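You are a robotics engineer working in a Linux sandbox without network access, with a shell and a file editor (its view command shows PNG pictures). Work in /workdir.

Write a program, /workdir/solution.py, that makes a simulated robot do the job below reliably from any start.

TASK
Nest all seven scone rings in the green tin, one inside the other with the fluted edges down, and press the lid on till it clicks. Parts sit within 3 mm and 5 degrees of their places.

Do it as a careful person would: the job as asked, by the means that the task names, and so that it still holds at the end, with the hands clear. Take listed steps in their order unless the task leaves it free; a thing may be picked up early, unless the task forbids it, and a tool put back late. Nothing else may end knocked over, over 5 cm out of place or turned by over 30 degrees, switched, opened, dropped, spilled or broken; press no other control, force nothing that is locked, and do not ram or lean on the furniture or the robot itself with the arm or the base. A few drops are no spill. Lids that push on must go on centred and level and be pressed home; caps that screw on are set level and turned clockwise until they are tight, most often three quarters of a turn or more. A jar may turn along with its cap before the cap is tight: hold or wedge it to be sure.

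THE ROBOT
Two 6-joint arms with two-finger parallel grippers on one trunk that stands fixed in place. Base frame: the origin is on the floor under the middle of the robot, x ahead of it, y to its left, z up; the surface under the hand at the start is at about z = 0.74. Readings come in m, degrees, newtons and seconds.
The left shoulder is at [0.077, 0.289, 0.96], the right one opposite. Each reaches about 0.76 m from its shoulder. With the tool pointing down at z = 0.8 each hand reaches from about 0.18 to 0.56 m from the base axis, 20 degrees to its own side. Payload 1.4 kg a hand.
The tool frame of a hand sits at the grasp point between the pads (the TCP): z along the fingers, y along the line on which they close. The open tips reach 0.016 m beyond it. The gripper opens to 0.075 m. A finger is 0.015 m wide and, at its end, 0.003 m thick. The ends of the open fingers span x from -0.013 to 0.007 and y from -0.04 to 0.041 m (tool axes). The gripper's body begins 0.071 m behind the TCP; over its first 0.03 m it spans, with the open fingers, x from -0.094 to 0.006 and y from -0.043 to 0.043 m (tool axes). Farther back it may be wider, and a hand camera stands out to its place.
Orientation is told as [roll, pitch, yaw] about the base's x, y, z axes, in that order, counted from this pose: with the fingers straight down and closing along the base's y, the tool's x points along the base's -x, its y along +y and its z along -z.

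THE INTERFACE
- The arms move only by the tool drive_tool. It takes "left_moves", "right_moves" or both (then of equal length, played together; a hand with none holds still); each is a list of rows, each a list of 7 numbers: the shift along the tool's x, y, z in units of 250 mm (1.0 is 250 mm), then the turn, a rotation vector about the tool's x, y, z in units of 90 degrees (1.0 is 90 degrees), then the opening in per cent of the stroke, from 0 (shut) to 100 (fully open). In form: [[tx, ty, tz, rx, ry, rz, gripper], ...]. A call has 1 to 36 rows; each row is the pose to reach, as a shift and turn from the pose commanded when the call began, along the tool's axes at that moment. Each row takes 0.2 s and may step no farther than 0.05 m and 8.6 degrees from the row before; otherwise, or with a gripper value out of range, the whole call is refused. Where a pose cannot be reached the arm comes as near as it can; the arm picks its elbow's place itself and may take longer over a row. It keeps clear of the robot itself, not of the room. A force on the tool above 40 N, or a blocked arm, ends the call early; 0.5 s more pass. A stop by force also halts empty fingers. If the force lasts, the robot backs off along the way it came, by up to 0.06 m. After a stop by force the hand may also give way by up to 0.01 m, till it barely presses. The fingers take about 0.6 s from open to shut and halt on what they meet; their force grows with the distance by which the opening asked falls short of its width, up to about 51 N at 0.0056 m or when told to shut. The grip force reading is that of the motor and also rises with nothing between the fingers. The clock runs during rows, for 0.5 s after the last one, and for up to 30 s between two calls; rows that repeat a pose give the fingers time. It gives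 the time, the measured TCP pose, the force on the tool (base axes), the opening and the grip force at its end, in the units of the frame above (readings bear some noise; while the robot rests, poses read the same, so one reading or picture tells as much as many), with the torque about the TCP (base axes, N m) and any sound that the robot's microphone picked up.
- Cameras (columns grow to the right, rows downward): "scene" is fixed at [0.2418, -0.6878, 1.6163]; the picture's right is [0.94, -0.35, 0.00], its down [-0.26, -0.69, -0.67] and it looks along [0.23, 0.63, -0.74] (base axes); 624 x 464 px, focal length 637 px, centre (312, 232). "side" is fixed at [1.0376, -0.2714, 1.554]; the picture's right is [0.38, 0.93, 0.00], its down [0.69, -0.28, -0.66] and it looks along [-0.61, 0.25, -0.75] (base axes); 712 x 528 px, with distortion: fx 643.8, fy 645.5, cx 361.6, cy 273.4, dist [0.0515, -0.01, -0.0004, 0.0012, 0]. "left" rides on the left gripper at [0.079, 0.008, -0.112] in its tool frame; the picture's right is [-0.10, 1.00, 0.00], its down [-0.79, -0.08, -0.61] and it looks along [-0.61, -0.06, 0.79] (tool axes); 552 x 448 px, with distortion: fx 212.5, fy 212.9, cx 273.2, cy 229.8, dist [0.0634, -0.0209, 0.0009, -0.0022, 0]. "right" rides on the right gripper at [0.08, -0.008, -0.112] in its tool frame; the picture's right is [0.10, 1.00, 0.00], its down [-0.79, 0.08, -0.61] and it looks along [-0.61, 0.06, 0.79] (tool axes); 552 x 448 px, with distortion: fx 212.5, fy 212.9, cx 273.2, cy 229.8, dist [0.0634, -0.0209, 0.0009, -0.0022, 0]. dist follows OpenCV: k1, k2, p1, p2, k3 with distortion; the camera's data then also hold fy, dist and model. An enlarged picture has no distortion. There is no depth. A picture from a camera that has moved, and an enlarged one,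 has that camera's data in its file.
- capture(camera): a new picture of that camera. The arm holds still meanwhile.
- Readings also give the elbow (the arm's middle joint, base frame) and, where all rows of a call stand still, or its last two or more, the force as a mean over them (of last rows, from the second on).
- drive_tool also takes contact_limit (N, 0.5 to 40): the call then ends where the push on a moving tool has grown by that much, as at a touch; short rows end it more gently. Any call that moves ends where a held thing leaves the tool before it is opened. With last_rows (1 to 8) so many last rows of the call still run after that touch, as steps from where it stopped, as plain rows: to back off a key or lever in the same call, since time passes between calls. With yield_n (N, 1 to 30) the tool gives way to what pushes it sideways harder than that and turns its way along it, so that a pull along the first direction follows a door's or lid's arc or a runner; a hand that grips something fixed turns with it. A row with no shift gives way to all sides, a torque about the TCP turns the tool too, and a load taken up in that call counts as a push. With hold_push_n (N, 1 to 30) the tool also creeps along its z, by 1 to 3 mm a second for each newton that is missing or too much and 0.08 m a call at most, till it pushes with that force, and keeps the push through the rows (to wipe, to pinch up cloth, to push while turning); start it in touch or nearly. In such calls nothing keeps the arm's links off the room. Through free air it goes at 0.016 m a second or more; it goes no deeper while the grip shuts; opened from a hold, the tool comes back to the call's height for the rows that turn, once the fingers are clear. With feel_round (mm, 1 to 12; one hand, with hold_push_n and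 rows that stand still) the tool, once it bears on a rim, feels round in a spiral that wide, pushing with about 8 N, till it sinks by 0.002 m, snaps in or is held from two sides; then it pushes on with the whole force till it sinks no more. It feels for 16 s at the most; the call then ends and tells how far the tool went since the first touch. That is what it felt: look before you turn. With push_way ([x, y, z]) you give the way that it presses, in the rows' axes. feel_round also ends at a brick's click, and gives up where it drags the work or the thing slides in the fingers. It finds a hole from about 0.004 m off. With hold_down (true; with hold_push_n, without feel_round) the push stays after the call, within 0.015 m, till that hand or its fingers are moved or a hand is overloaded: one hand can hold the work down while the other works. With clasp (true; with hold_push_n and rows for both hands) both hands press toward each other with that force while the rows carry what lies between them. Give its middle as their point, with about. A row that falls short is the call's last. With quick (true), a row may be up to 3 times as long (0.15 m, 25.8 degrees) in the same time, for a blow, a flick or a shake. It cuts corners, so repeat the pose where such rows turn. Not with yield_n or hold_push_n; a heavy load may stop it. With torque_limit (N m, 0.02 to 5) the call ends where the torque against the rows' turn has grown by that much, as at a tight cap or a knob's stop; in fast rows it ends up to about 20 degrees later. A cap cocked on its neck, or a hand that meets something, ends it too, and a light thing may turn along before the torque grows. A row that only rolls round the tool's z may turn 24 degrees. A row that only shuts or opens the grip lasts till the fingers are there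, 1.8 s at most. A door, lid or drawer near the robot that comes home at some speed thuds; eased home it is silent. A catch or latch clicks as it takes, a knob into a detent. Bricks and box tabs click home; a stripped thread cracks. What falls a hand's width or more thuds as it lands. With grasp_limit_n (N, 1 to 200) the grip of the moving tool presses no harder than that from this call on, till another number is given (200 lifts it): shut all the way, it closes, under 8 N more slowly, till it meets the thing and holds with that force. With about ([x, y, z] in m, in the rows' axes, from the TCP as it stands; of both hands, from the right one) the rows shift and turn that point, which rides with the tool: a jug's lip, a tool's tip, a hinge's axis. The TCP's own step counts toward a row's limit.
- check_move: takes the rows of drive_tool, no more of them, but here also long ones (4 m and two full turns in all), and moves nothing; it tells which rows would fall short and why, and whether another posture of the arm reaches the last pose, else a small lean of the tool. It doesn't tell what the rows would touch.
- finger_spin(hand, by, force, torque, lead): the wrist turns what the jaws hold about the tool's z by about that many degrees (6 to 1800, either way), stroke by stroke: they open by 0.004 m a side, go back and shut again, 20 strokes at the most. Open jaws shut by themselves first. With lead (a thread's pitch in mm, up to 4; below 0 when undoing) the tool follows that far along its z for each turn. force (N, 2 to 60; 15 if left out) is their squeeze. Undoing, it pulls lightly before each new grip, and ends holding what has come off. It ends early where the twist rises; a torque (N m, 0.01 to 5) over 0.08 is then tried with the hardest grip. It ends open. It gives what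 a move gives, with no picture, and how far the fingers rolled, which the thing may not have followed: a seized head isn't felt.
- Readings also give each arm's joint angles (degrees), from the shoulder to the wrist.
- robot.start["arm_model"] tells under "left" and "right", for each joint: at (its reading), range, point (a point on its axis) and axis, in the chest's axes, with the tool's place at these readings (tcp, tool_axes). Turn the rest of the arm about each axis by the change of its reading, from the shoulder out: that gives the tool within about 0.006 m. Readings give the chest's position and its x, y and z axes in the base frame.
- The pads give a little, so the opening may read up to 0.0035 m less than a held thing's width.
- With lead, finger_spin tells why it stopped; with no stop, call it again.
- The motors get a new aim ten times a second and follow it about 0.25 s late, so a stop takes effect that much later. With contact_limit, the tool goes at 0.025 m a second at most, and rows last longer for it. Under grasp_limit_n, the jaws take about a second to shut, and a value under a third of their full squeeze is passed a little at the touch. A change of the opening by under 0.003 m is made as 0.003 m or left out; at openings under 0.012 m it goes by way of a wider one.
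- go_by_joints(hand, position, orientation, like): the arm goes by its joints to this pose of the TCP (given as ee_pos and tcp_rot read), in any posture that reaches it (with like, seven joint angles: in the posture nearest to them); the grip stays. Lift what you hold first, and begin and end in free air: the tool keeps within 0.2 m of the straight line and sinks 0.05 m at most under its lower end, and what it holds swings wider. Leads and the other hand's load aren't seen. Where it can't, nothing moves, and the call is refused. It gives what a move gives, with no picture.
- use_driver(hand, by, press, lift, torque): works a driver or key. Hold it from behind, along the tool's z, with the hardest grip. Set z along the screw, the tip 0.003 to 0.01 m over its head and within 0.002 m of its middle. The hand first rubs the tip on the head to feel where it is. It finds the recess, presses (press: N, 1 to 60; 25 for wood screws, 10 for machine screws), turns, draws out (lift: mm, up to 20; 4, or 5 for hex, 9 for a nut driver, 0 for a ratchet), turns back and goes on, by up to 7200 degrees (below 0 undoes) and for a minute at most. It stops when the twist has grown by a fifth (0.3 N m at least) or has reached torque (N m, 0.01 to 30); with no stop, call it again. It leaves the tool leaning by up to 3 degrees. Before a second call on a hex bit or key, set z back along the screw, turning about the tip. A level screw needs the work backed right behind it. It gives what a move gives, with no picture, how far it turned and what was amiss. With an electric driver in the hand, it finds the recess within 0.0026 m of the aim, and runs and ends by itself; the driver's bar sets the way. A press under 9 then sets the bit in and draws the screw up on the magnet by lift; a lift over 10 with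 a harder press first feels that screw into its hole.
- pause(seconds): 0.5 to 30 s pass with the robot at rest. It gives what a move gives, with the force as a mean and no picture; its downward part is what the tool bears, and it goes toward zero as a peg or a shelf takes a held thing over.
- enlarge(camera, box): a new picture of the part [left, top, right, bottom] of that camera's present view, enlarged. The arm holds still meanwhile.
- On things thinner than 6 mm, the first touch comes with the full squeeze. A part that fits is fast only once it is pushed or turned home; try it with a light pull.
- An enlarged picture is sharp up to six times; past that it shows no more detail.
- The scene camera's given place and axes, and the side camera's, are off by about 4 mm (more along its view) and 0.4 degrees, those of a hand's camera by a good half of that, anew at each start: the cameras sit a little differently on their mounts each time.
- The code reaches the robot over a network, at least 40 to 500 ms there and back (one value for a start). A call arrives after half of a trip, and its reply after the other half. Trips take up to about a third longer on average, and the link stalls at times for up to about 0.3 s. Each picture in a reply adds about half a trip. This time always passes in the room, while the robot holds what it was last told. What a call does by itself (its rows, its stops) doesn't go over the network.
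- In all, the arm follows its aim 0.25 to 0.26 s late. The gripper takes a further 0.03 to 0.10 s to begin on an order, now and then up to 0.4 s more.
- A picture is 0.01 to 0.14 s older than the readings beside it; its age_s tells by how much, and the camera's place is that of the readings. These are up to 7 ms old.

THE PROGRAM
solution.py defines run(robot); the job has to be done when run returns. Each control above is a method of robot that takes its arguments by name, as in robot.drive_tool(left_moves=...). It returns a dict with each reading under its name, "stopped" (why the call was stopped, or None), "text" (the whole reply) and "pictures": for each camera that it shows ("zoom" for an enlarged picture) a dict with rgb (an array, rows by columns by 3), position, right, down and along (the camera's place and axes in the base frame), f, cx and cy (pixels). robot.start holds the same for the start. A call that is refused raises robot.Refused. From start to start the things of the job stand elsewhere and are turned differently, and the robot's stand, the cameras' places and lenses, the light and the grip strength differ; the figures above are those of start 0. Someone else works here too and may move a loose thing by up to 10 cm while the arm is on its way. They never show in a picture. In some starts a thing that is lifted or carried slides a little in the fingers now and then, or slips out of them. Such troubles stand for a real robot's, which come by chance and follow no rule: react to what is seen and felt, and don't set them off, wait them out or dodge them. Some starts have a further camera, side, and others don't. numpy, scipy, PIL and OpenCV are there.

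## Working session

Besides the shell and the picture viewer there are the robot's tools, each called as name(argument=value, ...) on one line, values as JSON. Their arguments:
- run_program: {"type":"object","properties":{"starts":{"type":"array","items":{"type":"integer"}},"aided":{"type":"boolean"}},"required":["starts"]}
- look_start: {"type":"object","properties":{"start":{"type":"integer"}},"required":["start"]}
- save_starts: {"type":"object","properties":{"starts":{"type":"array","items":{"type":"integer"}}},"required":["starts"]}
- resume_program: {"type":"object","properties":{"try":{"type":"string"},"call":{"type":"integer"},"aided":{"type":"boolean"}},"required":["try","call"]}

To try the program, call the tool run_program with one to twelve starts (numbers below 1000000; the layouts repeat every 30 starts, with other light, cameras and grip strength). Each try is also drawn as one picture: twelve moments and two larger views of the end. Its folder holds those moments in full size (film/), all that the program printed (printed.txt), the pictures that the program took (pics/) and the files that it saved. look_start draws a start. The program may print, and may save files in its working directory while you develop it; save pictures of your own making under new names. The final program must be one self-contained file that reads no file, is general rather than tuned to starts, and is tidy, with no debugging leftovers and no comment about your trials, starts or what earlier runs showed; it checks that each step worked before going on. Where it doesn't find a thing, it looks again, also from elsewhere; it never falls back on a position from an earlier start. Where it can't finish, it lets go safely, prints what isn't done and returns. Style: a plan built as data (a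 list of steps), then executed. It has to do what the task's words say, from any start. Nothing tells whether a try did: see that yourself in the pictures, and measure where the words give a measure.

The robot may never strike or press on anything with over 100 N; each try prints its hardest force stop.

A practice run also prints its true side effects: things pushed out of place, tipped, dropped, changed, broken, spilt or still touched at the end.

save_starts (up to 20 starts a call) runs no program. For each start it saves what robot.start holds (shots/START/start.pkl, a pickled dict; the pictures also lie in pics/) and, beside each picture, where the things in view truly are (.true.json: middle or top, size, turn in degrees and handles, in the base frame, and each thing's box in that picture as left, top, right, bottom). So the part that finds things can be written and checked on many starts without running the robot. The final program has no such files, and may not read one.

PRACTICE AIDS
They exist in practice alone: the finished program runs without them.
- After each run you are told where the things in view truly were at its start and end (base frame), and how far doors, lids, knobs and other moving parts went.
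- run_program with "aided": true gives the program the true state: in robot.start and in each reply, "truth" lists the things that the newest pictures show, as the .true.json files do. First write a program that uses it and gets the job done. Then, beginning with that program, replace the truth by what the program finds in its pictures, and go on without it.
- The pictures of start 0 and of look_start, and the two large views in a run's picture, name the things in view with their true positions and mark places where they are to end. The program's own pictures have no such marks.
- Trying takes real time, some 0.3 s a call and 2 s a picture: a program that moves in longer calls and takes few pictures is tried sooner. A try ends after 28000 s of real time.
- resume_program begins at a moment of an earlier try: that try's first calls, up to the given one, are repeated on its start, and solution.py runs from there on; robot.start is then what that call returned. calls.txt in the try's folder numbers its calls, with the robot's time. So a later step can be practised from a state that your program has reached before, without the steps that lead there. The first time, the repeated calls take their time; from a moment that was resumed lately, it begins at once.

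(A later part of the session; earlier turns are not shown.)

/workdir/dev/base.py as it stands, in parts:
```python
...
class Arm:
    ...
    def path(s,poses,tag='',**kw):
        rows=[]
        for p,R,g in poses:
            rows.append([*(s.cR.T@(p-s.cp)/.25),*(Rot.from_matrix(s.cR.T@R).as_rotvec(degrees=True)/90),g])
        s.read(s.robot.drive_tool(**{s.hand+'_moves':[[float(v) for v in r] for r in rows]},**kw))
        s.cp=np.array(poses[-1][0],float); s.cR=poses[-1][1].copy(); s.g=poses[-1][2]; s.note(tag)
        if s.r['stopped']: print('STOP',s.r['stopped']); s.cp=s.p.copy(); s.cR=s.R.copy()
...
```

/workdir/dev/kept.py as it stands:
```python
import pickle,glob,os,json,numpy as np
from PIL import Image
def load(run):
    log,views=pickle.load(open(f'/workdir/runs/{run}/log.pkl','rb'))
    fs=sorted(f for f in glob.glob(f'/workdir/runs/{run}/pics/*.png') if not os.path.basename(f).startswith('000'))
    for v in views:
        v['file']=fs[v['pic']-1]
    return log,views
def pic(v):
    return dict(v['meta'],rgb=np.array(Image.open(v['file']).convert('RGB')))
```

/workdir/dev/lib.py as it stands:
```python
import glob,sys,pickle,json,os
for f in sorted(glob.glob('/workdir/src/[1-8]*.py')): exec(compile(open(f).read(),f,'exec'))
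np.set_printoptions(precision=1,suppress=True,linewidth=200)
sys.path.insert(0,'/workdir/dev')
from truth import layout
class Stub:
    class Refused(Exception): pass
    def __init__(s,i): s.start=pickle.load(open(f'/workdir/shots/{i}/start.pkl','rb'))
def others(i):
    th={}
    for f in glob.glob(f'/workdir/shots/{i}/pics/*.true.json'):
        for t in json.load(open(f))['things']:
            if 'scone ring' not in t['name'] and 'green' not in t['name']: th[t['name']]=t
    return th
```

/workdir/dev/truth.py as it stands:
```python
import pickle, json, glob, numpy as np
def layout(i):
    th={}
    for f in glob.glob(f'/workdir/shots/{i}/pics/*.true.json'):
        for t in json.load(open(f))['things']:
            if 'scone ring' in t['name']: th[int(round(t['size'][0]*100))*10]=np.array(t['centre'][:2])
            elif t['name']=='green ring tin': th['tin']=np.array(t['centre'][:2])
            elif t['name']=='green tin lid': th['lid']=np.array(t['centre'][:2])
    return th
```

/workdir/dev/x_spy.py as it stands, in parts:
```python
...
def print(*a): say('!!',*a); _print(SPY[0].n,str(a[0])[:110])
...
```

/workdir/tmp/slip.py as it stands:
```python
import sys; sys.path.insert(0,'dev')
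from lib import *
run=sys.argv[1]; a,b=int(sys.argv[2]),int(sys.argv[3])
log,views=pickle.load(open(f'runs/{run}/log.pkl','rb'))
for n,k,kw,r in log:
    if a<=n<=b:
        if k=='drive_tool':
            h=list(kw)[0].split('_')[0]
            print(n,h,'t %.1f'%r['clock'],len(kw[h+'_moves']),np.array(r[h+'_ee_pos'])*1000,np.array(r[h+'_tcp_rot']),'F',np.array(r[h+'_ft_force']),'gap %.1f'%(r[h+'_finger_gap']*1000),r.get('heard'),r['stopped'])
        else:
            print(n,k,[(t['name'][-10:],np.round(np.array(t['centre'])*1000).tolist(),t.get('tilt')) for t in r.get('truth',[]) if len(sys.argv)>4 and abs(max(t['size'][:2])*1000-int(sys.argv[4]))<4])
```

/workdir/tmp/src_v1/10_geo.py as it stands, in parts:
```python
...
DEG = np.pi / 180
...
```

run_program(starts=[64,68,69,65], aided=true)

```text
start 64: the program ran to its end; ended at 392 s after 279 calls; force stops 0; side effects: none; picture: runs/024_start64/film.png
truly, at the start (base frame, m): green ring tin middle [0.73, 0.188, 0.76], turned -153.0 degrees; fluted scone ring middle [0.318, 0.161, 0.756], turned 145.0 degrees; fluted scone ring middle [0.505, 0.45, 0.756], turned 55.0 degrees; fluted scone ring middle [0.564, 0.232, 0.756], turned 49.0 degrees; fluted scone ring middle [0.231, 0.33, 0.756], turned 50.0 degrees; fluted scone ring middle [0.381, 0.278, 0.756], turned 132.0 degrees; fluted scone ring middle [0.388, 0.463, 0.756], turned -151.0 degrees; fluted scone ring middle [0.553, 0.056, 0.756], turned -114.0 degrees; green tin lid middle [0.294, 0.557, 0.757], turned -148.0 degrees; leaflet middle [0.684, 0.495, 0.873], turned -45.0 degrees
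truly, at the end (base frame, m): green ring tin middle [0.477, 0.162, 0.76], turned -161.0 degrees; fluted scone ring middle [0.318, 0.161, 0.756], turned 145.0 degrees; fluted scone ring middle [0.505, 0.45, 0.756], turned 55.0 degrees; fluted scone ring middle [0.564, 0.232, 0.756], turned 49.0 degrees; fluted scone ring middle [0.231, 0.33, 0.756], turned 50.0 degrees; fluted scone ring middle [0.477, 0.161, 0.76], turned 118.0 degrees; fluted scone ring middle [0.478, 0.161, 0.76], turned 161.0 degrees; fluted scone ring middle [0.476, 0.162, 0.76], turned -105.0 degrees; green tin lid middle [0.294, 0.557, 0.757], turned -148.0 degrees
258 Could not nest the 60 mm ring: the left arm stopped short (out of reach).
263 Could not nest the 60 mm ring: the left arm stopped short (out of reach).
268 Could not nest the 60 mm ring: the left arm stopped short (out of reach).
273 Could not nest the 60 mm ring: the left arm stopped short (out of reach).
278 Could not nest the 60 mm ring: the left arm stopped short (out of reach).
279 Not done: nest the 60 mm ring; nest the 50 mm ring; nest the 40 mm ring; nest the 30 mm ring; press the lid on

start 68: the program ran to its end; ended at 182 s after 127 calls; force stops 0; side effects: none; picture: runs/024_start68/film.png
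truly, at the start (base frame, m): green ring tin middle [0.592, 0.326, 0.76], turned -145.0 degrees; fluted scone ring middle [0.387, 0.265, 0.756], turned -157.0 degrees; fluted scone ring middle [0.469, 0.463, 0.756], turned 75.0 degrees; fluted scone ring middle [0.538, 0.12, 0.756], turned 99.0 degrees; fluted scone ring middle [0.274, 0.268, 0.756], turned -150.0 degrees; fluted scone ring middle [0.621, 0.196, 0.756], turned 50.0 degrees; fluted scone ring middle [0.396, 0.582, 0.756], turned 155.0 degrees; fluted scone ring middle [0.752, 0.112, 0.756], turned 45.0 degrees; green tin lid middle [0.292, 0.468, 0.757], turned 161.0 degrees
truly, at the end (base frame, m): green ring tin middle [0.425, 0.352, 0.76], turned -159.0 degrees; fluted scone ring middle [0.387, 0.265, 0.756], turned -157.0 degrees; fluted scone ring middle [0.469, 0.463, 0.756], turned 75.0 degrees; fluted scone ring middle [0.538, 0.12, 0.756], turned 99.0 degrees; fluted scone ring middle [0.274, 0.268, 0.756], turned -150.0 degrees; fluted scone ring middle [0.621, 0.196, 0.756], turned 50.0 degrees; fluted scone ring middle [0.396, 0.582, 0.756], turned 155.0 degrees; fluted scone ring middle [0.751, 0.112, 0.756], turned 45.0 degrees; green tin lid middle [0.292, 0.468, 0.757], turned 161.0 degrees
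97 Could not nest the 90 mm ring: the 90 mm ring is no longer where it was.
106 Could not nest the 90 mm ring: the 90 mm ring is no longer where it was.
107 Could not nest the 90 mm ring: the left arm stopped short (out of reach).
116 Could not nest the 90 mm ring: the 90 mm ring is no longer where it was.
125 Could not nest the 90 mm ring: the 90 mm ring is no longer where it was.
127 Not done: nest the 90 mm ring; nest the 80 mm ring; nest the 70 mm ring; nest the 60 mm ring; nest the 50 mm r

start 69: the program ran to its end; ended at 716 s after 621 calls; force stops 0; side effects: none; picture: runs/024_start69/film.png
truly, at the start (base frame, m): green ring tin middle [0.503, 0.075, 0.76], turned 0.0 degrees; fluted scone ring middle [0.5, -0.014, 0.756], turned 80.0 degrees; fluted scone ring middle [0.351, -0.119, 0.756], turned -34.0 degrees; fluted scone ring middle [0.368, -0.224, 0.756], turned 32.0 degrees; fluted scone ring middle [0.579, -0.029, 0.756], turned -167.0 degrees; fluted scone ring middle [0.245, -0.066, 0.756], turned -115.0 degrees; fluted scone ring middle [0.339, 0.226, 0.756], turned -97.0 degrees; fluted scone ring middle [0.599, -0.209, 0.756], turned 29.0 degrees; green tin lid middle [0.629, 0.338, 0.757], turned -70.0 degrees
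truly, at the end (base frame, m): green ring tin middle [0.38, 0.011, 0.76], turned -19.0 degrees; fluted scone ring middle [0.382, 0.01, 0.76], turned 91.0 degrees; fluted scone ring middle [0.379, 0.01, 0.76], turned -21.0 degrees; fluted scone ring middle [0.38, 0.01, 0.76], turned 56.0 degrees; fluted scone ring middle [0.381, 0.01, 0.76], turned -151.0 degrees; fluted scone ring middle [0.382, 0.01, 0.76], turned -86.0 degrees; fluted scone ring middle [0.381, 0.011, 0.76], turned -127.0 degrees; fluted scone ring middle [0.379, 0.012, 0.76], turned 65.0 degrees; green tin lid middle [0.38, 0.011, 0.788], turned -115.0 degrees; black pivot nut middle [0.421, -0.632, 0.797], turned -90.0 degrees; spare oven door middle [0.497, -0.523, 0.78], turned -90.0 degrees; brass keeper nut middle [0.389, -0.682, 0.8], turned -90.0 degrees; latch keeper middle [0.421, -0.682, 0.784], turned -90.0 degrees; new latch middle [0.421, -0.688, 0.799], turned -90.0 degrees; brass keeper nut middle [0.453, -0.682, 0.8], turned -90.0 degrees
361 Could not nest the 50 mm ring: the right hand does not settle where it should.
540 Could not press the lid on: the left arm stopped short (stopped in row 9 (left hand): the held thing left the 
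621 All seven rings are nested in the tin and the lid has clicked on.

start 65: the program ran to its end; ended at 370 s after 238 calls; force stops 0; side effects: ring is still touched; picture: runs/024_start65/film.png
truly, at the start (base frame, m): green ring tin middle [0.461, -0.045, 0.76], turned -4.0 degrees; fluted scone ring middle [0.334, -0.206, 0.756], turned -8.0 degrees; fluted scone ring middle [0.467, 0.059, 0.756], turned -141.0 degrees; fluted scone ring middle [0.52, -0.345, 0.756], turned -19.0 degrees; fluted scone ring middle [0.295, -0.086, 0.756], turned -49.0 degrees; fluted scone ring middle [0.603, -0.01, 0.756], turned 36.0 degrees; fluted scone ring middle [0.407, 0.245, 0.756], turned 158.0 degrees; fluted scone ring middle [0.512, -0.24, 0.756], turned 14.0 degrees; green tin lid middle [0.593, 0.292, 0.757], turned -175.0 degrees; spare oven door middle [0.497, -0.623, 0.78], turned -90.0 degrees; black pivot nut middle [0.421, -0.732, 0.797], turned -90.0 degrees; brass keeper nut middle [0.389, -0.782, 0.8], turned -90.0 degrees; latch keeper middle [0.421, -0.782, 0.784], turned -90.0 degrees; brass keeper nut middle [0.453, -0.782, 0.8], turned -90.0 degrees; new latch middle [0.421, -0.787, 0.799], turned -90.0 degrees
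truly, at the end (base frame, m): green ring tin middle [0.359, 0.029, 0.76], turned 12.0 degrees; fluted scone ring middle [0.334, -0.206, 0.756], turned -8.0 degrees; fluted scone ring middle [0.467, 0.059, 0.756], turned -141.0 degrees; fluted scone ring middle [0.52, -0.345, 0.756], turned -19.0 degrees; fluted scone ring middle [0.295, -0.086, 0.756], turned -49.0 degrees; fluted scone ring middle [0.603, -0.01, 0.756], turned 36.0 degrees; fluted scone ring middle [0.407, 0.245, 0.756], turned 158.0 degrees; fluted scone ring middle [0.26, -0.362, 0.943], turned 3.0 degrees; green tin lid middle [0.593, 0.292, 0.757], turned -175.0 degrees; spare oven door middle [0.497, -0.623, 0.78], turned -90.0 degrees; black pivot nut middle [0.421, -0.732, 0.797], turned -90.0 degrees; brass keeper nut middle [0.389, -0.782, 0.8], turned -90.0 degrees
89 Could not stand the tin within easy reach: the right arm stopped short (stopped in row 6 (right hand): the hel
136 Could not nest the 90 mm ring: the left arm stopped short (out of reach).
154 Could not nest the 90 mm ring: the 90 mm ring is no longer where it was.
187 Could not nest the 90 mm ring: the left arm stopped short (out of reach).
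215 Could not nest the 90 mm ring: the right arm stopped short (stopped in row 10 (right hand): the held thing lef
234 Could not nest the 90 mm ring: the fingers missed the 90 mm ring.
238 Not done: nest the 90 mm ring; nest the 80 mm ring; nest the 70 mm ring; nest the 60 mm ring; nest the 50 mm r
```

```bash
cd /workdir && grep -v -e learn -e 'sight glance' runs/024_start69/trace.txt | sed -n '1,400p' | grep -v 'sight follow' | cut -c1-175 | sed -n '1,95p'
```

```text
 35 calibrated right [-2.4 -1.   3.6]
 62 calibrated left [ 0.4  0.3 -0.3]
 83 picked tin left lean 12 gap 3.1 grip_height 27.6 tilt [ 1.2 -0. ]
 89 put down tin [390.   0.]
108 picked 90 right lean 22 gap 1.5 grip_height 21.7 tilt [ 0.3 -1. ]
110 post left True [227.2 148.9 931.3] tin [384.3   8.7]
111   sight view_tin tin sup 0.36 d [1.5 3.9 0.5] z 0.5 tilt [-0.8 -0.3] vs true [5.8 2.6]
111   tin sup 0.36 z 0.4 mid [-4.8 -1.3 62.4] err [-1.  -0.7 -0.6] tilt [ 0.5 -0.7] 1 F [ 1.7  1.6 -1.6]
112   sight view_tin tin sup 0.44 d [ 2.7 -2.  -3.3] z -3.3 tilt [0.9 0. ] vs true [8.6 0.7]
112     cross left tin 0.51 held 0.37 by [ 0.6  0.3 -0.4] err [-0.4 -0.5 -1. ]
114   tin sup 0.39 z 0.7 mid [-1.3 -0.4 48.3] err [ 0.3 -0.2 -0.7] tilt [ 0.5 -0.1] 1 F [-0.7 -0.4  0.8]
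115     cross left tin 0.50 held 0.41 by [ 0.1  0.  -0.1] err [ 0.4 -0.2 -0.8]
117   tin sup 0.41 z 0.6 mid [-0.6 -0.6 43.9] err [-0.3 -0.6 -1.1] tilt [-0.3 -0.4] 0 F [ 0.6 -0.2  0.5]
118     cross left tin 0.50 held 0.38 by [ 0.7  0.3 -0.5] err [ 0.4 -0.2 -1.6]
120   tin sup 0.39 z 0.6 mid [-0.9  0.2 32.9] err [ 0.7  0.4 -1.1] tilt [ 0.3 -0.3] 1 F [ 0.6 -0.6  0.1]
121     cross left tin 0.48 held 0.36 by [-0.1 -0.   0.1] err [ 0.6  0.3 -1.1]
123   tin sup 0.39 z 0.6 mid [ 0.  -0.3 27.2] err [ 0.2 -0.2 -0.8] tilt [-0.6 -0.3] 0 F [0.9 0.1 0.3]
124     cross left tin 0.48 held 0.38 by [-0.2 -0.1  0.1] err [-0.  -0.3 -0.6]
126   tin sup 0.33 z 1.2 mid [-1.1 -1.4 18.5] err [ 1.1 -0.7 -1.5] tilt [ 0.7 -0.2] 1 F [-1.9 -0.8  2.9]
127     cross left tin 0.42 held 0.50 by [-0.4 -0.2  0.3] err [ 0.7 -0.8 -1.2]
129   tin sup 0.33 z 1.1 mid [-1.3 -0.1 20.5] err [ 1.   0.8 -1.5] tilt [ 0.9 -0.3] 1 F [-1.8 -1.4 -1.4]
130     cross left tin 0.41 held 0.46 by [-0.5 -0.2  0.3] err [ 0.5  0.5 -1.1]
132   tin sup 0.39 z 1.9 mid [ 1.5 -0.3 20.6] err [ 1.1  0.6 -1.4] tilt [ 0.4 -0.1] 1 F [-0.8 -1.5  0.4]
133     cross left tin 0.40 held 0.48 by [-0.3 -0.1  0.2] err [ 0.7  0.4 -1.1]
135   tin sup 0.39 z 0.8 mid [-0.6  1.6 21.8] err [ 0.3  1.  -1.2] tilt [ 1.  -0.5] 1 F [-7.3 -6.2 -0.3]
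136     cross left tin 0.41 held 0.45 by [-0.6 -0.2  0.4] err [-0.2  0.8 -0.8]
138   tin sup 0.36 z 1.8 mid [ 0.5  0.3 20.4] err [ 0.8  0.4 -0.6] tilt [ 0.5 -0.1] 1 F [ 7.1  4.9 -2.7]
139     cross left tin 0.41 held 0.46 by [-0.5 -0.2  0.3] err [ 0.3  0.3 -0.3]
142   sight view_tin tin sup 0.38 d [0.6 0.2 0.2] z 0.2 tilt [-0.3 -0.1] vs true [5.  1.9]
142   tin sup 0.38 90(0.71)
142 seated 90 True 90:[0.7 0.1]/[0. 0.]
158   sight track 80 sup 0.28 d [-1.4  1.6  3.1] z 60.4 tilt [0.6 1. ] vs true [11.7 -4. ]
158   TRACK 80 sup 0.26 unseen 1 change [0. 0. 0.] [0. 0. 0.] drift [-0.4 -0.1  0.4] [-0.3 -0.  -0.4] gap 1.2
158 picked 80 left lean 12 gap 1.2 grip_height 24.2 tilt [0. 0.]
160 post right True [ 233.1 -132.8  933.5] tin [384.4  11.7]
161   sight view_tin tin sup 0.43 d [ 1.1 -8.6  3.2] z 3.2 tilt [ 0.7 -0.4] vs true [ 5.5 -6.9]
161   tin sup 0.43 z 3.0 mid [-8.2  5.6 60.6] err [ 1.8  0.1 -0.4] tilt [0.3 1.4] 2 F [ 3.3 -2.7  0.2]
162   sight view_tin tin sup 0.37 d [ 1.3  8.  -1.5] z -1.5 tilt [ 0.1 -0.3] vs true [6.6 1.1]
162     cross right tin 0.41 held 0.42 by [-1.9  0.8  1.8] err [-0.1  0.9  1.4]
164   tin sup 0.44 z 3.6 mid [-1.3 -0.3 46. ] err [-0.1  0.9  0. ] tilt [0.5 0.7] 0 F [-2.1  1.1  0.2]
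165     cross right tin 0.41 held 0.27 by [0. 0. 0.] err [-0.1  0.9  0. ]
167   tin sup 0.45 z 3.2 mid [-0.9  0.2 41. ] err [-0.5  0.7  1. ] tilt [0.2 0.3] 1 F [0.3 0.3 0.3]
168   sight view_tin tin sup 0.37 d [ 0.7  8.3 -1.2] z -1.2 tilt [ 0.2 -0.3] vs true [6.2 0.9]
168     cross right tin 0.41 held 0.34 by [ 0.6 -0.3 -0.6] err [0.2 0.4 0.4]
170   TRACK 80 sup 0.51 unseen 0 change [-1.4 -2.   2.9] [ 0.7 -1.1 -0.2] drift [-1.1 -1.4  1.1] [ 2.5 -0.  -1. ] gap 1.2
170   tin sup 0.37 z 3.6 mid [-1.4 -2.4 23.8] err [ 3.2 -2.1 -3.2] tilt [-0.6  0.9] 1 F [-0.9  1.  -0.4]
171     cross right tin 0.40 held 0.42 by [-2.6  1.1  2.5] err [ 0.7 -0.9 -0.7]
173   tin sup 0.42 z 3.6 mid [-0.7 -0.3 27.7] err [ 1.  -1.3 -1.3] tilt [ 0.3 -0.1] 1 F [-2.6  1.4 -0.5]
174     cross right tin 0.41 held 0.41 by [-0.8  0.3  0.8] err [ 0.2 -0.9 -0.5]
176   tin sup 0.42 z 3.5 mid [-1.7 -0.1 21. ] err [0.1 0.4 0. ] tilt [ 0.9 -0. ] 1 F [-0.2 -0.7  0.7]
177     cross right tin 0.40 held 0.50 by [ 0.4 -0.2 -0.4] err [ 0.5  0.2 -0.3]
179   tin sup 0.43 z 3.7 mid [-2.   1.1 19.6] err [-0.3  0.2  0.6] tilt [0.6 0.2] 1 F [ 0.9 -1.9 -1.1]
180     cross right tin 0.38 held 0.53 by [ 0.3 -0.1 -0.3] err [ 0.1  0.1 -0.7]
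182   tin sup 0.42 z 3.5 mid [-2.   0.8 20.2] err [-0.3 -0.1  0.2] tilt [0.8 0.1] 1 F [-0.7 -0.1 -0.9]
183     cross right tin 0.39 held 0.52 by [ 0.4 -0.2 -0.4] err [ 0.2 -0.3 -0.2]
185   tin sup 0.43 z 3.3 mid [ 0.6 -0.9 17.3] err [ 1.  -0.4  1.3] tilt [-0.1  0.3] 1 F [ 8.6 -4.4 -0.7]
186     cross right tin 0.38 held 0.62 by [-0.1  0.1  0.1] err [ 0.8 -0.3  1.4]
188   tin sup 0.45 z 3.3 mid [ 0.1  1.8 15.5] err [-0.4  0.2  0.5] tilt [-0.2  0. ] 1 F [ 0.8 -0.3  0.9]
189     cross right tin 0.39 held 0.63 by [ 0.6 -0.2 -0.5] err [ 0.2  0.  -0.1]
191   TRACK 80 sup 0.59 unseen 0 change [-1.1 -1.8  2.4] [ 0.5 -1.3 -0.2] drift [-0.7 -1.   0.2] [ 2.4 -0.1 -1. ] gap 0.9
191   tin sup 0.41 z 3.2 mid [ 1.6 -0.6 13.2] err [ 1.9 -1.5 -1.8] tilt [-1.4  0.5] 1 F [-0.3  1.1 -1. ]
192     cross right tin 0.38 held 0.59 by [-1.7  0.7  1.6] err [ 0.1 -0.7 -0.1]
195   sight view_tin tin sup 0.48 d [-0.1  1.4  3.4] z 3.4 tilt [ 1.  -0.3] vs true [ 6.1 -6.9]
195   tin sup 0.48 90(0.78) 80(0.63)
195 seated 80 True 90:[-0.6  1. ]/[-1.  1.] 80:[0.6 1.2]/[0. 1.]
209 picked 70 left lean 12 gap 0.9 grip_height 24.7 tilt [ 0.1 -0.2]
211 post right True [ 232.3 -139.9  934.7] tin [386.2   1.8]
212   sight view_tin tin sup 0.42 d [-0.7  2.   3.3] z 3.3 tilt [ 1.1 -0.4] vs true [ 5.4 -6.3]
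212   tin sup 0.42 z 3.4 mid [ 0.5 -0.4 61. ] err [ 0.9  0.2 -0. ] tilt [0.1 0. ] 1 F [-2.7  1.4 -0.3]
213   sight view_tin tin sup 0.38 d [ 1.5  7.3 -1.3] z -1.3 tilt [ 0.3 -0.3] vs true [6.9 1.1]
213     cross right tin 0.41 held 0.30 by [-0.3  0.1  0.3] err [0.6 0.3 0.3]
215   tin sup 0.46 z 3.4 mid [-1.  -0.2 45.3] err [ 0.8 -1.2  0.3] tilt [ 0.4 -0.4] 1 F [-3.3  3.7  1.5]
216     cross right tin 0.41 held 0.29 by [0. 0. 0.] err [ 0.8 -1.2  0.3]
218   tin sup 0.45 z 3.5 mid [-1.1  0.2 40. ] err [ 0.7  0.6 -0. ] tilt [-0.1 -0.3] 1 F [-0.1 -0.4  0.5]
219   sight view_tin tin sup 0.37 d [ 0.4  7.  -0.9] z -0.9 tilt [ 0.1 -0.4] vs true [6.8 0.9]
219     cross right tin 0.41 held 0.28 by [0. 0. 0.] err [ 0.7  0.6 -0. ]
221   tin sup 0.45 z 3.6 mid [ 0.5  0.4 40. ] err [ 0.2  0.2 -0. ] tilt [-0.5 -0.1] 2 F [ 1.3 -0.4 -0.8]
222   sight view_tin tin sup 0.37 d [ 0.3  6.8 -1. ] z -1.0 tilt [ 0.1 -0.4] vs true [6.9 0.8]
222     cross right tin 0.40 held 0.29 by [0. 0. 0.] err [ 0.2  0.2 -0. ]
224   tin sup 0.47 z 3.5 mid [-2.5  1.  27.1] err [-0.1  0.7  0.1] tilt [ 0.6 -0.2] 1 F [-1.   1.2  0.1]
225   sight view_tin tin sup 0.38 d [ 0.1  7.3 -1.1] z -1.1 tilt [ 0.1 -0.4] vs true [7. 1.]
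225     cross right tin 0.41 held 0.45 by [ 0.3 -0.1 -0.3] err [ 0.3  0.5 -0.2]
227   tin sup 0.47 z 3.7 mid [-1.3  1.2 29.3] err [0.5 0.2 0.3] tilt [ 0.6 -0.2] 1 F [-1.2  1.   0.4]
228     cross right tin 0.40 held 0.39 by [ 0.2 -0.1 -0.2] err [0.7 0.2 0.1]
230   tin sup 0.48 z 3.2 mid [ 0.7  0.2 23. ] err [0.3 0.  1. ] tilt [-0.4  0.2] 2 F [ 2.9 -3.5  1.2]
231     cross right tin 0.40 held 0.54 by [ 0.5 -0.2 -0.5] err [ 0.9 -0.2  0.5]
233   tin sup 0.47 z 3.3 mid [-1.9  0.7 13.9] err [-0.3 -0.3  0.9] tilt [0.1 0.1] 1 F [0.  0.2 0.6]
234     cross right tin 0.36 held 0.69 by [ 0.1 -0.  -0.1] err [-0.2 -0.3  0.8]
236   tin sup 0.46 z 3.6 mid [-0.1  1.  14.4] err [0.1 0.1 0.4] tilt [-0.2  0.2] 2 F [-1.7  0.9 -0.2]
237     cross right tin 0.37 held 0.69 by [ 0.1 -0.  -0.1] err [0.3 0.1 0.3]
240   sight view_tin tin sup 0.48 d [-0.7  0.2  3.5] z 3.5 tilt [ 1.1 -0.4] vs true [ 5.9 -6.8]
240   tin sup 0.48 90(0.78) 80(0.74) 70(0.60)
240 seated 70 True 90:[-0.9  1.1]/[-1.  1.] 80:[1.1 0.8]/[1. 1.] 70:[ 2.9 -0.7]/[ 3. -1.]
254   sight track 60 sup 0.41 d [-1.4  0.6  0.2] z 57.4 tilt [-0.4 -2.1] vs true [4.3 2.1]
254 picked 60 right lean 30 gap 58.3 grip_height 20.9 tilt [-0.3 -0.5]
```

```bash
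cd /workdir && grep -v -e learn runs/024_start65/trace.txt | cut -c1-175 | sed -n '22,200p' | grep -v 'sight follow' | head -70; python tmp/slip.py 024_start65 86 92 102
```

```text
 89 !! Could not stand the tin within easy reach: the right arm stopped short (stopped in row 6 (right hand): the held thing left the tool; the commanded pose is now the measu
 93   sight glance tin sup 0.43 d [-0.1  0.5  1.2] z 1.2 tilt [-0.2 -0.2] vs true [3.4 1.2]
108 picked tin right lean 12 gap 3.6 grip_height 28.2 tilt [ 0.3 -0. ]
114 put down tin [360.  30.]
118   sight glance tin sup 0.56 d [-2.7 -5.6  1.3] z 1.3 tilt [-0.5  0.9] vs true [-1.7 -4.6]
134 picked 90 right lean 12 gap 0.4 grip_height 24.5 tilt [ 0.1 -0. ]
136 !! Could not nest the 90 mm ring: the left arm stopped short (out of reach).
143 put down 90 [ 510. -240.]
147   sight view_tin tin sup 0.56 d [-0.8  2.1 -2.2] z -2.2 tilt [-0.4  0.7] vs true [-2.2 -1.7]
147   tin sup 0.56 90(0.05)
147 seated 90 False 
150   sight glance 90 sup 0.67 d [0.9 1.9 0.1] z 0.1 tilt [0.1 0.4] vs true [ 0.9 -1.1]
154 !! Could not nest the 90 mm ring: the 90 mm ring is no longer where it was.
158   sight view_tin tin sup 0.56 d [-1.2  1.7 -2.2] z -2.2 tilt [-0.5  0.7] vs true [-2.7 -2.1]
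158   tin sup 0.56 90(0.05)
158 seated 90 False 
161   sight glance 90 sup 0.07 d [3.3 5.3 4.6] z 4.6 tilt [0.1 0.1] vs true [-18.5 -89.3]
168   sight glance 90 sup 0.68 d [3.4 0.5 0.9] z 0.9 tilt [-0.   0.1] vs true [ 1.6 -0.1]
185 picked 90 right lean 12 gap 1.3 grip_height 24.0 tilt [ 0.1 -0.1]
187 !! Could not nest the 90 mm ring: the left arm stopped short (out of reach).
194 put down 90 [ 530. -150.]
198   sight view_tin tin sup 0.56 d [-1.4  1.8 -2.2] z -2.2 tilt [-0.5  0.6] vs true [-2.8 -2. ]
198   tin sup 0.56 90(0.05)
198 seated 90 False 
201   sight glance 90 sup 0.68 d [-1.7 -0.3  1. ] z 1.0 tilt [0.  0.2] vs true [ 1.3 -1.3]
215 !! Could not nest the 90 mm ring: the right arm stopped short (stopped in row 10 (right hand): the held thing left the tool; the commanded pose is now the measured one).
220   sight view_tin tin sup 0.57 d [-1.1  2.2 -2.3] z -2.3 tilt [-0.4  0.7] vs true [-2.6 -1.7]
220   tin sup 0.57 90(0.05)
220 seated 90 False 
223   sight glance 90 sup 0.67 d [ 10.9 -21.8   1. ] z 1.0 tilt [0.1 0.1] vs true [ 2.6 -0.7]
234 !! Could not nest the 90 mm ring: the fingers missed the 90 mm ring.
238 !! Not done: nest the 90 mm ring; nest the 80 mm ring; nest the 70 mm ring; nest the 60 mm ring; nest the 50 mm ring; nest the 40 mm ring; nest the 30 mm ring; press the l
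86 right t 124.7 3 [484.8 -86.8 786. ] [ -1.2 -12.2  34.8] F [-2.9 -0.6  0.7] gap 16.2 None None
87 enlarge [('n ring tin', [461.0, -45.0, 760.0], 0)]
88 right t 126.9 2 [485.  -86.9 785. ] [ -1.2 -12.3  34.8] F [0.9 1.1 0.6] gap 3.6 None None
89 right t 129.4 10 [484.8 -88.2 821.2] [ -1.3 -12.1  34.8] F [ 0.2 -0.1  0.1] gap 0.0 None stopped in row 6 (right hand): the held thing left the tool; the commanded pose is now the measured one
90 right t 130.6 2 [484.8 -88.1 821.3] [ -1.3 -12.1  34.8] F [-0.4 -0.5  0. ] gap 0.0 None None
91 right t 132.8 7 [484.8 -87.2 855.5] [ -1.3 -12.3  34.9] F [-1.  -0.6 -1.5] gap 0.0 None None
92 right t 134.7 5 [401.5 -77.8 932. ] [ -0.9 -12.5  34.9] F [2.9 1.9 0.6] gap 74.8 None None
```

```bash
cd /workdir && cat > tmp/reach.py <<'E'
import pickle,sys,re,numpy as np
np.set_printoptions(precision=3,suppress=True,linewidth=200)
for run in sys.argv[1:]:
    log,_=pickle.load(open(f'runs/{run}/log.pkl','rb')); last={}; k0=0
    for n,k,kw,r in log:
        if k=='drive_tool':
            h=list(kw)[0].split('_')[0]
            if 'out of reach' in r['text'] and k0<2: k0+=1; print(run,n,len(kw[h+'_moves']),'from',last.get(h),'to',r[h+'_ee_pos'],r[h+'_tcp_rot'],r[h+'_joint angles'],[l[:330] for l in r['text'].split('\n') if 'out of reach' in l])
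            last[h]=r[h+'_ee_pos'],r[h+'_tcp_rot']
E
python tmp/reach.py 024_start64 024_start65 024_start68; grep -e seated -e picked -e '!!' -e press -e post runs/024_start69/trace.txt | cut -c1-200 | tail -32;  grep -v -e learn runs/024_start68/trace.txt | cut -c1-175 | sed -n '/ 8[5-9] /,/ 98 /p' | head -12
```

```text
024_start64 258 10 from ([0.4833, 0.1899, 0.852], [1.1, -14.0, -19.3]) to [0.2564, 0.3154, 0.8524] [0.5, -14.3, 3.1] [-4.1, -13.4, 0.0, 145.8, 33.3, 90.3, -0.9] ["left hand out of reach, approached as far as the arm can: row 8 (row 8: the arm would meet the robot's body; short by 0.033 m and 6.0 degrees)"]
024_start64 263 5 from ([0.3015, 0.3487, 0.9307], [0.2, -2.4, 10.1]) to [0.2452, 0.337, 0.8719] [0.2, -10.6, 10.2] [-11.1, -14.0, 0.0, 141.1, 42.2, 90.0, -0.9] ["left hand out of reach, approached as far as the arm can: row 3 (row 3: the arm would meet the robot's body; short by 0.029 m and 3.0 degrees)"]
024_start65 136 10 from ([0.2626, 0.2925, 0.9593], [-2.4, -2.0, 0.1]) to [0.2128, 0.1739, 0.9361] [-3.2, -27.1, -36.5] [37.0, -33.2, 0.0, 139.4, 46.6, 87.0, 0.4] ["left hand out of reach, approached as far as the arm can: row 8 (row 8: the arm would meet the robot's body; short by 0.018 m and 6.0 degrees)"]
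024_start65 187 10 from ([0.2661, 0.2918, 0.9559], [-2.4, -2.3, -0.8]) to [0.2084, 0.1636, 0.9379] [-3.2, -29.3, -39.5] [40.1, -34.6, 0.0, 140.3, 45.0, 87.1, 0.5] ["left hand out of reach, approached as far as the arm can: row 8 (row 8: the arm would meet the robot's body; short by 0.009 m and 3.0 degrees)"]
024_start68 107 4 from ([0.7218, 0.1176, 0.7733], [40.4, -0.6, -103.7]) to [0.7279, 0.1156, 0.8372] [42.7, -0.8, -103.9] [19.9, 81.3, 0.0, 19.2, 36.9, 93.5, -85.0] ['left hand out of reach, approached as far as the arm can: row 3 (row 3: the arm is stretched; short by 0.008 m and 0.0 degrees)']
158 picked 80 left lean 12 gap 1.2 grip_height 24.2 tilt [0. 0.]
160 post right True [ 233.1 -132.8  933.5] tin [384.4  11.7]
195 seated 80 True 90:[-0.6  1. ]/[-1.  1.] 80:[0.6 1.2]/[0. 1.]
209 picked 70 left lean 12 gap 0.9 grip_height 24.7 tilt [ 0.1 -0.2]
211 post right True [ 232.3 -139.9  934.7] tin [386.2   1.8]
240 seated 70 True 90:[-0.9  1.1]/[-1.  1.] 80:[1.1 0.8]/[1. 1.] 70:[ 2.9 -0.7]/[ 3. -1.]
254 picked 60 right lean 30 gap 58.3 grip_height 20.9 tilt [-0.3 -0.5]
278 picked 60 right lean 12 gap 58.3 grip_height 25.8 tilt [-0.1 -0.1]
280 post left True [231.6 145.3 931.1] tin [386.6   3. ]
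309 seated 60 True 90:[-0.9  1.4]/[-1.  1.] 80:[1.1 0.8]/[1. 1.] 70:[ 2.8 -1. ]/[ 3. -1.] 60:[ 1.4 -0.3]/[ 1. -1.]
324 picked 50 right lean 12 gap 47.7 grip_height 24.7 tilt [-0.3 -0.2]
326 post left True [225.3 151.9 931.4] tin [383.4  12.1]
361 !! Could not nest the 50 mm ring: the right hand does not settle where it should.
373 seated 50 False 90:[-0.9  1.4]/[-1.  1.] 80:[1.1 0.8]/[1. 1.] 70:[ 2.8 -1. ]/[ 3. -1.] 60:[ 1.4 -0.3]/[ 1. -1.]
389 picked 50 right lean 12 gap 47.1 grip_height 25.5 tilt [-0.3 -0.1]
391 post left True [227.1 150.9 931.2] tin [384.9  11. ]
426 seated 50 True 90:[-0.9  1.4]/[-1.  1.] 80:[1.1 0.8]/[1. 1.] 70:[ 2.7 -1. ]/[ 3. -1.] 60:[ 1.  -0.8]/[ 1. -1.] 50:[ 1.2 -0.6]/[ 1. -1.]
443 picked 40 left lean 12 gap 38.4 grip_height 24.4 tilt [0.4 0.2]
445 post right True [ 232.8 -132.3  931. ] tin [384.1  12.1]
480 seated 40 True 90:[-0.8  1.2]/[-1.  1.] 80:[1.2 0.8]/[1. 1.] 70:[ 2.9 -0.8]/[ 3. -1.] 60:[ 1.1 -0.7]/[ 1. -1.] 50:[ 0.5 -0.3]/[ 0. -1.] 40:[-0.7 -0.2]/[-1. -1.]
498 picked 30 right lean 16 gap 27.9 grip_height 24.8 tilt [ 0.2 -0.1]
500 post left True [228.8 145.5 932. ] tin [385.6   3.7]
526 seated 30 True 90:[-0.9  1.4]/[-1.  1.] 80:[1.1 0.8]/[1. 1.] 70:[ 2.7 -1. ]/[ 3. -1.] 60:[ 0.9 -0.9]/[ 1. -1.] 50:[ 0.3 -0.4]/[ 0. -1.] 40:[-0.7 -0.3]/[-1.  0.] 30:[ 2.  -0.5]/[ 2. -1.]
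540 !! Could not press the lid on: the left arm stopped short (stopped in row 9 (left hand): the held thing left the tool; the commanded pose is now the measured one).
559 picked lid left lean 28 gap 22.3 grip_height 16.4 tilt [1.1 0.3]
583 picked lid left lean 20 gap 22.3 grip_height 16.9 tilt [1.2 0.2]
585 post right True [ 233.8 -135.   929. ] tin [384.4  12.1]
613   press 5 miss [-1.2  1.   0.3] [-0.   0.2 -0. ] F [ 0.6 -0.1  4.2] None
614   press 10 miss [-2.   0.7 -0.8] [-0.1  0.2 -0. ] F [-0.4 -0.1  9.1] None
615   press 15 miss [-1.9  0.5 -1.5] [-0.1  0.3 -0. ] F [-1.3  1.  14.2] None
616   press 20 miss [-3.8  1.6 -2.7] [-0.2  0.9  0.1] F [ 0.   0.8 18.2] snap
621 !! All seven rings are nested in the tin and the lid has clicked on.
 88 put down tin [510. 300.]
 91   sight glance tin sup 0.59 d [-8.2 -2.7  1.9] z 1.9 tilt [1.2 0.4] vs true [1.8 2.3]
 93   sight follow 90 sup 0.66 d [13.8  3.7  6.7] z 6.7 tilt [ 0.3 -0.4] vs true [18.5  9.1]
 95   sight follow 90 sup 0.64 d [ -2.2   3.1 -11.7] z -5.2 tilt [ 1.4 -1. ] vs true [16.5 12. ]
 97   sight follow 90 sup 0.15 d [-3.6 10.  -1.8] z -7.5 tilt [-0.1  0. ] vs true [13.  21.7]
 97 !! Could not nest the 90 mm ring: the 90 mm ring is no longer where it was.
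100   sight view_tin tin sup 0.59 d [5.  4.  4.3] z 4.3 tilt [1.  0.5] vs true [7.4 6.5]
100   tin sup 0.60 90(0.10)
100 seated 90 False 
102   sight glance 90 sup 0.70 d [-10.6  -7.2   0.7] z 0.7 tilt [ 0.6 -0. ] vs true [6.  4.5]
104   sight follow 90 sup 0.65 d [13.5  4.5  7.2] z 7.2 tilt [ 0.1 -0.3] vs true [20.9 10.3]
106   sight follow 90 sup 0.14 d [10.7 -8.6 -4.1] z 2.8 tilt [ 0. -0.] vs true [31.7  1.3]
```

```bash
cd /workdir && python dev/show.py tmp/a.png 4 400 024_start65:134,185,213,232 024_start68:93,95,97,106; python tmp/slip.py 024_start65 210 216 90 | cut -c1-150; python tmp/slip.py 024_start65 231 238 90| cut -c1-150; sed -n '/^326 post/,/^361/p' runs/024_start69/trace.txt | grep 'tin sup' | cut -c1-130
```

```text
210 right t 324.2 3 [ 535.6 -191.2  778.9] [ -1.4 -12.2  19.8] F [ 2.3 -0.1 -0.6] gap 16.2 None None
211 enlarge [('scone ring', [527.0, -149.0, 756.0], 0)]
212 right t 326.2 3 [ 535.3 -190.4  780.9] [ -1.3 -12.   19.8] F [-1.7 -0.5  0.1] gap 16.2 None None
213 enlarge [('scone ring', [527.0, -149.0, 756.0], 0)]
214 right t 328.3 2 [ 535.1 -190.4  781.4] [ -1.3 -12.   19.8] F [-0.9 -1.8  0.3] gap 1.1 None None
215 right t 331.1 10 [ 535.  -191.9  838.1] [ -1.3 -12.   19.7] F [ 0.6 -0.4 -1.4] gap 0.0 None stopped in row 10 (right hand): the held thing left th
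216 right t 332.4 2 [ 534.9 -191.8  837.7] [ -1.3 -11.9  19.7] F [-0.5 -0.3 -0.3] gap 0.0 None None
231 enlarge [('scone ring', [536.0, -172.0, 756.0], 0)]
232 right t 359.8 3 [ 543.9 -214.3  780. ] [ -1.3 -12.1  17.1] F [ 1.1 -0.7  0. ] gap 15.5 None None
233 enlarge [('scone ring', [536.0, -172.0, 756.0], 0)]
234 right t 361.7 2 [ 543.9 -214.5  780. ] [ -1.3 -12.1  17.1] F [ 0.9 -0.1  0. ] gap 0.2 None None
235 right t 362.9 2 [ 543.9 -214.5  779.9] [ -1.3 -12.1  17.1] F [0.4 0.1 0.8] gap 0.2 None None
236 right t 364.9 6 [ 543.1 -216.   808.3] [ -1.2 -11.8  17. ] F [11.1  2.3 -1.1] gap 0.2 None None
237 right t 366.3 3 [ 540.8 -216.7  848.7] [ -1.2 -11.1  17. ] F [ 0.9  0.  -1.8] gap 0.2 None None
238 right t 369.6 12 [ 235.7 -401.9  965.1] [ -1.1  -0.1 -27.1] F [ 4.6 -2.7  1.1] gap 0.2 None None
327   sight view_tin tin sup 0.41 d [ 0.5 -0.3  0.2] z 0.2 tilt [ 0.1 -0.1] vs true [3.9 1.9]
327   tin sup 0.41 z 0.7 mid [ 1.1  0.5 61.5] err [-0.9 -0.1 -0.5] tilt [ 0.2 -0.2] 0 F [-1.5 -2.2  0.1]
328   sight view_tin tin sup 0.48 d [ 4.7 -1.4 -3.9] z -3.9 tilt [ 1.5 -0.2] vs true [8.5 0.6]
330   tin sup 0.44 z 0.9 mid [-0.9 -0.7 44. ] err [-0.7 -0.6 -1. ] tilt [0.  0.2] 0 F [ 0.   0.1 -0.4]
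331   sight view_tin tin sup 0.47 d [ 3.9 -0.9 -3.5] z -3.5 tilt [ 1.5 -0.2] vs true [8. 1.]
333   tin sup 0.43 z 0.5 mid [-0.  -0.1 40.3] err [ 0.8 -0.7 -0.7] tilt [-0.4  0.1] 0 F [-1.  -0.9  0.2]
336   tin sup 0.42 z 0.6 mid [ 0.6  0.1 28.7] err [ 0.8  0.1 -0.3] tilt [0.1 0.1] 0 F [-1.5 -1.4  1.6]
339   tin sup 0.40 z 0.1 mid [-0.6  0.3 19.2] err [ 0.3 -0.3  0.2] tilt [-0.3 -0.3] 0 F [-1.   0.3 -0.3]
342   tin sup 0.40 z 0.6 mid [-1.1  0.1 12.4] err [ 0.5  0.2 -0.6] tilt [ 0.2 -0.9] 1 F [-2.2 -2.   0.5]
345   tin sup 0.39 z 0.7 mid [-1.  -0.2 12.4] err [ 1.3  0.7 -0.6] tilt [-0.1 -0.8] 1 F [-3.7 -4.7 -0.4]
348   tin sup 0.40 z 0.8 mid [-1.5  0.3 14. ] err [ 0.7  1.1 -0. ] tilt [ 0.3 -0. ] 2 F [-0.7 -2.4  0.2]
351   tin sup 0.41 z 0.6 mid [ 2.5 -0.3 16.5] err [0.6 0.5 0.5] tilt [-0.8  0.6] 2 F [ 6.5  6.8 -2. ]
354   tin sup 0.40 z 0.5 mid [-0.7  0.5 14.6] err [ 0.8  0.6 -0.4] tilt [0.6 0.2] 2 F [-1.6 -1.3  0.7]
357   tin sup 0.40 z 0.5 mid [ 1.6  0.7 14.9] err [ 1.  -0.  -0.1] tilt [-0.2  0. ] 1 F [-0.6 -0.6 -0.6]
360   tin sup 0.40 z 0.6 mid [-2.1 -0.5 16.2] err [-0.6  1.1  1.2] tilt [1.4 0.3] 2 F [ 5.7  4.9 -0.7]
```

View /workdir/tmp/a.png

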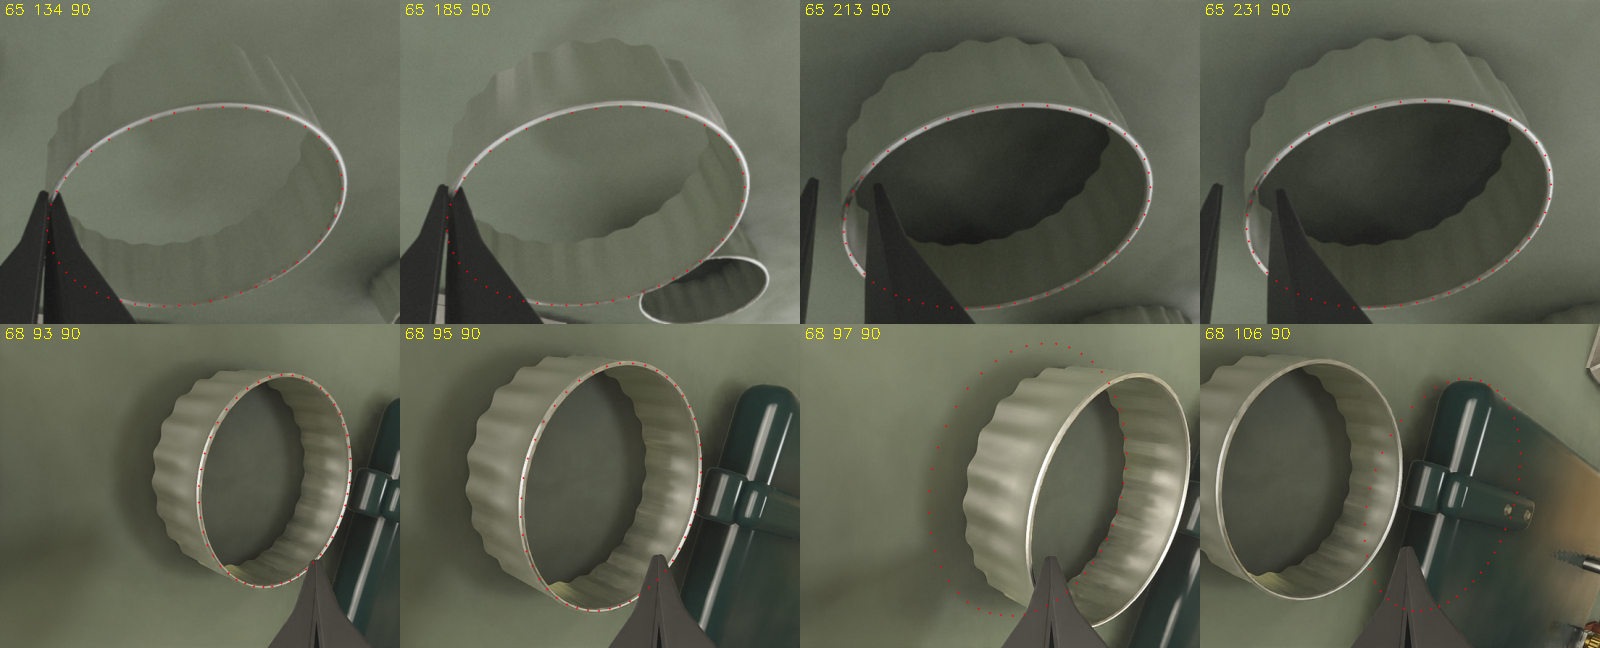

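```bash
cd /workdir && python - <<'E'
import sys; sys.path.insert(0,'dev')
from lib import *
log,views=pickle.load(open('runs/024_start68/log.pkl','rb'))
for n,k,kw,r in log:
    if 92<=n<=98 or 103<=n<=106:
        if k=='drive_tool': print(n,len(kw['left_moves']),np.array(r['left_ee_pos'])*1000,r['left_tcp_rot'],r['left_joint angles'],r['left_ft_force'],np.array(kw['left_moves'][-1][:3])*250,[x for x in r if x not in log[0][3] and 'joints allow' not in x])
        else: print(n,k,np.array(r['pictures']['zoom']['position'])*1000,[np.array(t['centre'])*1000 for t in r['truth'] if abs(t['size'][0]-.09)<.003])
for s in pickle.load(open('runs/024_start68/steers.pkl','rb')):
    if 92<=s['call']<=106: print(s['call'],s['want'],s['miss'],s['dq']/DEG,s['e']/DEG)
E
grep learn runs/024_start68/trace.txt | grep left | tail -2; grep -e pulled -e 'sight follow tin' runs/024_start64/trace.txt | head -7 | cut -c1-150
```

```text
92 18 [717.3 114.  814.9] [43.8, -0.8, -103.8] [20.4, 73.1, 0.0, 41.6, 21.7, 94.0, -84.6] [6.1, -1.1, 0.3] [-253.9 -189.1  165.3] []
93 enlarge [666.7 211.4 898.3] [array([752., 112., 756.])]
94 6 [726.2 116.1 790.1] [42.3, -0.7, -103.4] [20.0, 82.9, 0.0, 26.4, 28.6, 93.9, -84.6] [9.6, -3.7, 0.7] [ 8.1 -5.3 21.1] []
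95 enlarge [677.2 210.7 876.4] [array([752., 112., 756.])]
96 4 [724.9 114.9 771.8] [41.7, -0.6, -103.5] [20.1, 85.7, 0.0, 24.5, 28.2, 94.0, -84.6] [13.8, -4.7, -3.4] [-1.1 -9.5  9.4] []
97 enlarge [676.4 210.3 856.3] [array([752., 112., 756.])]
98 4 [730.3 112.6 830.7] [43.5, -0.8, -103.6] [20.2, 83.7, 0.0, 16.3, 36.7, 93.9, -84.7] [-3.3, 0.9, 2.2] [ -1.6  35.  -33.7] []
103 16 [716.3 111.4 809.9] [42.9, -0.5, -104.3] [20.7, 74.4, 0.0, 39.6, 23.2, 94.0, -85.0] [12.0, -6.0, -2.3] [-115.1  -21.   187.7] []
104 enlarge [668.  207.2 895.3] [array([752., 112., 756.])]
105 5 [721.8 117.6 773.3] [40.4, -0.6, -103.7] [19.9, 85.2, 0.0, 24.3, 30.3, 93.6, -84.9] [-6.6, 2.3, 0.6] [ 8.6 -5.8 21.1] []
106 enlarge [677.4 211.  865.8] [array([752., 112., 756.])]
94 [  9.5   4.5 -24.9] [-0.4  0.  -0.1] [ -0.4   9.8 -15.2   6.9  -0.1   0. ] [-0.2  0.   1.  -0.8 -0.2 -0. ]
96 [  0.    0.  -12.1] [-0.5 -1.6 -6.4] [ 0.1  2.8 -1.9 -0.4  0.1  0. ] [-0.1 -1.5  3.3 -1.9 -0.  -0. ]
105 [ 11.6   7.5 -19.1] [ -6.7   0.  -18.2] [ -0.8  10.8 -15.3   7.1  -0.4   0.1] [-0.2 -0.8 -0.2 -0.7 -0.1 -0.1]
112   learn left [-1.  -1.7  1.1 -2.9 -0.5 -1.8]
121   learn left [-1.1 -1.6  1.  -2.9 -0.5 -1.8]
 71   sight follow tin sup 0.58 d [2.4 3.3 2.5] z 2.5 tilt [-1.1  0.3] vs true [ 2.9 14.4]
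 73   sight follow tin sup 0.60 d [-0.5  0.6 -0.4] z 2.1 tilt [-1.1  0.3] vs true [ 2.4 15.1]
 75   sight follow tin sup 0.60 d [-1.1 -0.7  0.4] z 2.5 tilt [-1.3  0.3] vs true [ 1.3 14.4]
 77   sight follow tin sup 0.59 d [ 0.2 -0.1  0. ] z 2.5 tilt [-1.2  0.3] vs true [ 1.5 14.3]
 79   sight follow tin sup 0.60 d [-1.2 -1.  -0.9] z 1.6 tilt [-1.2  0.2] vs true [ 0.3 13.3]
 86 pulled tin [682.3 204.7]
 88   sight follow tin sup 0.58 d [-2.  11.  -0.5] z -0.5 tilt [-1.5 -0.4] vs true [ 0.3 18.7]
```

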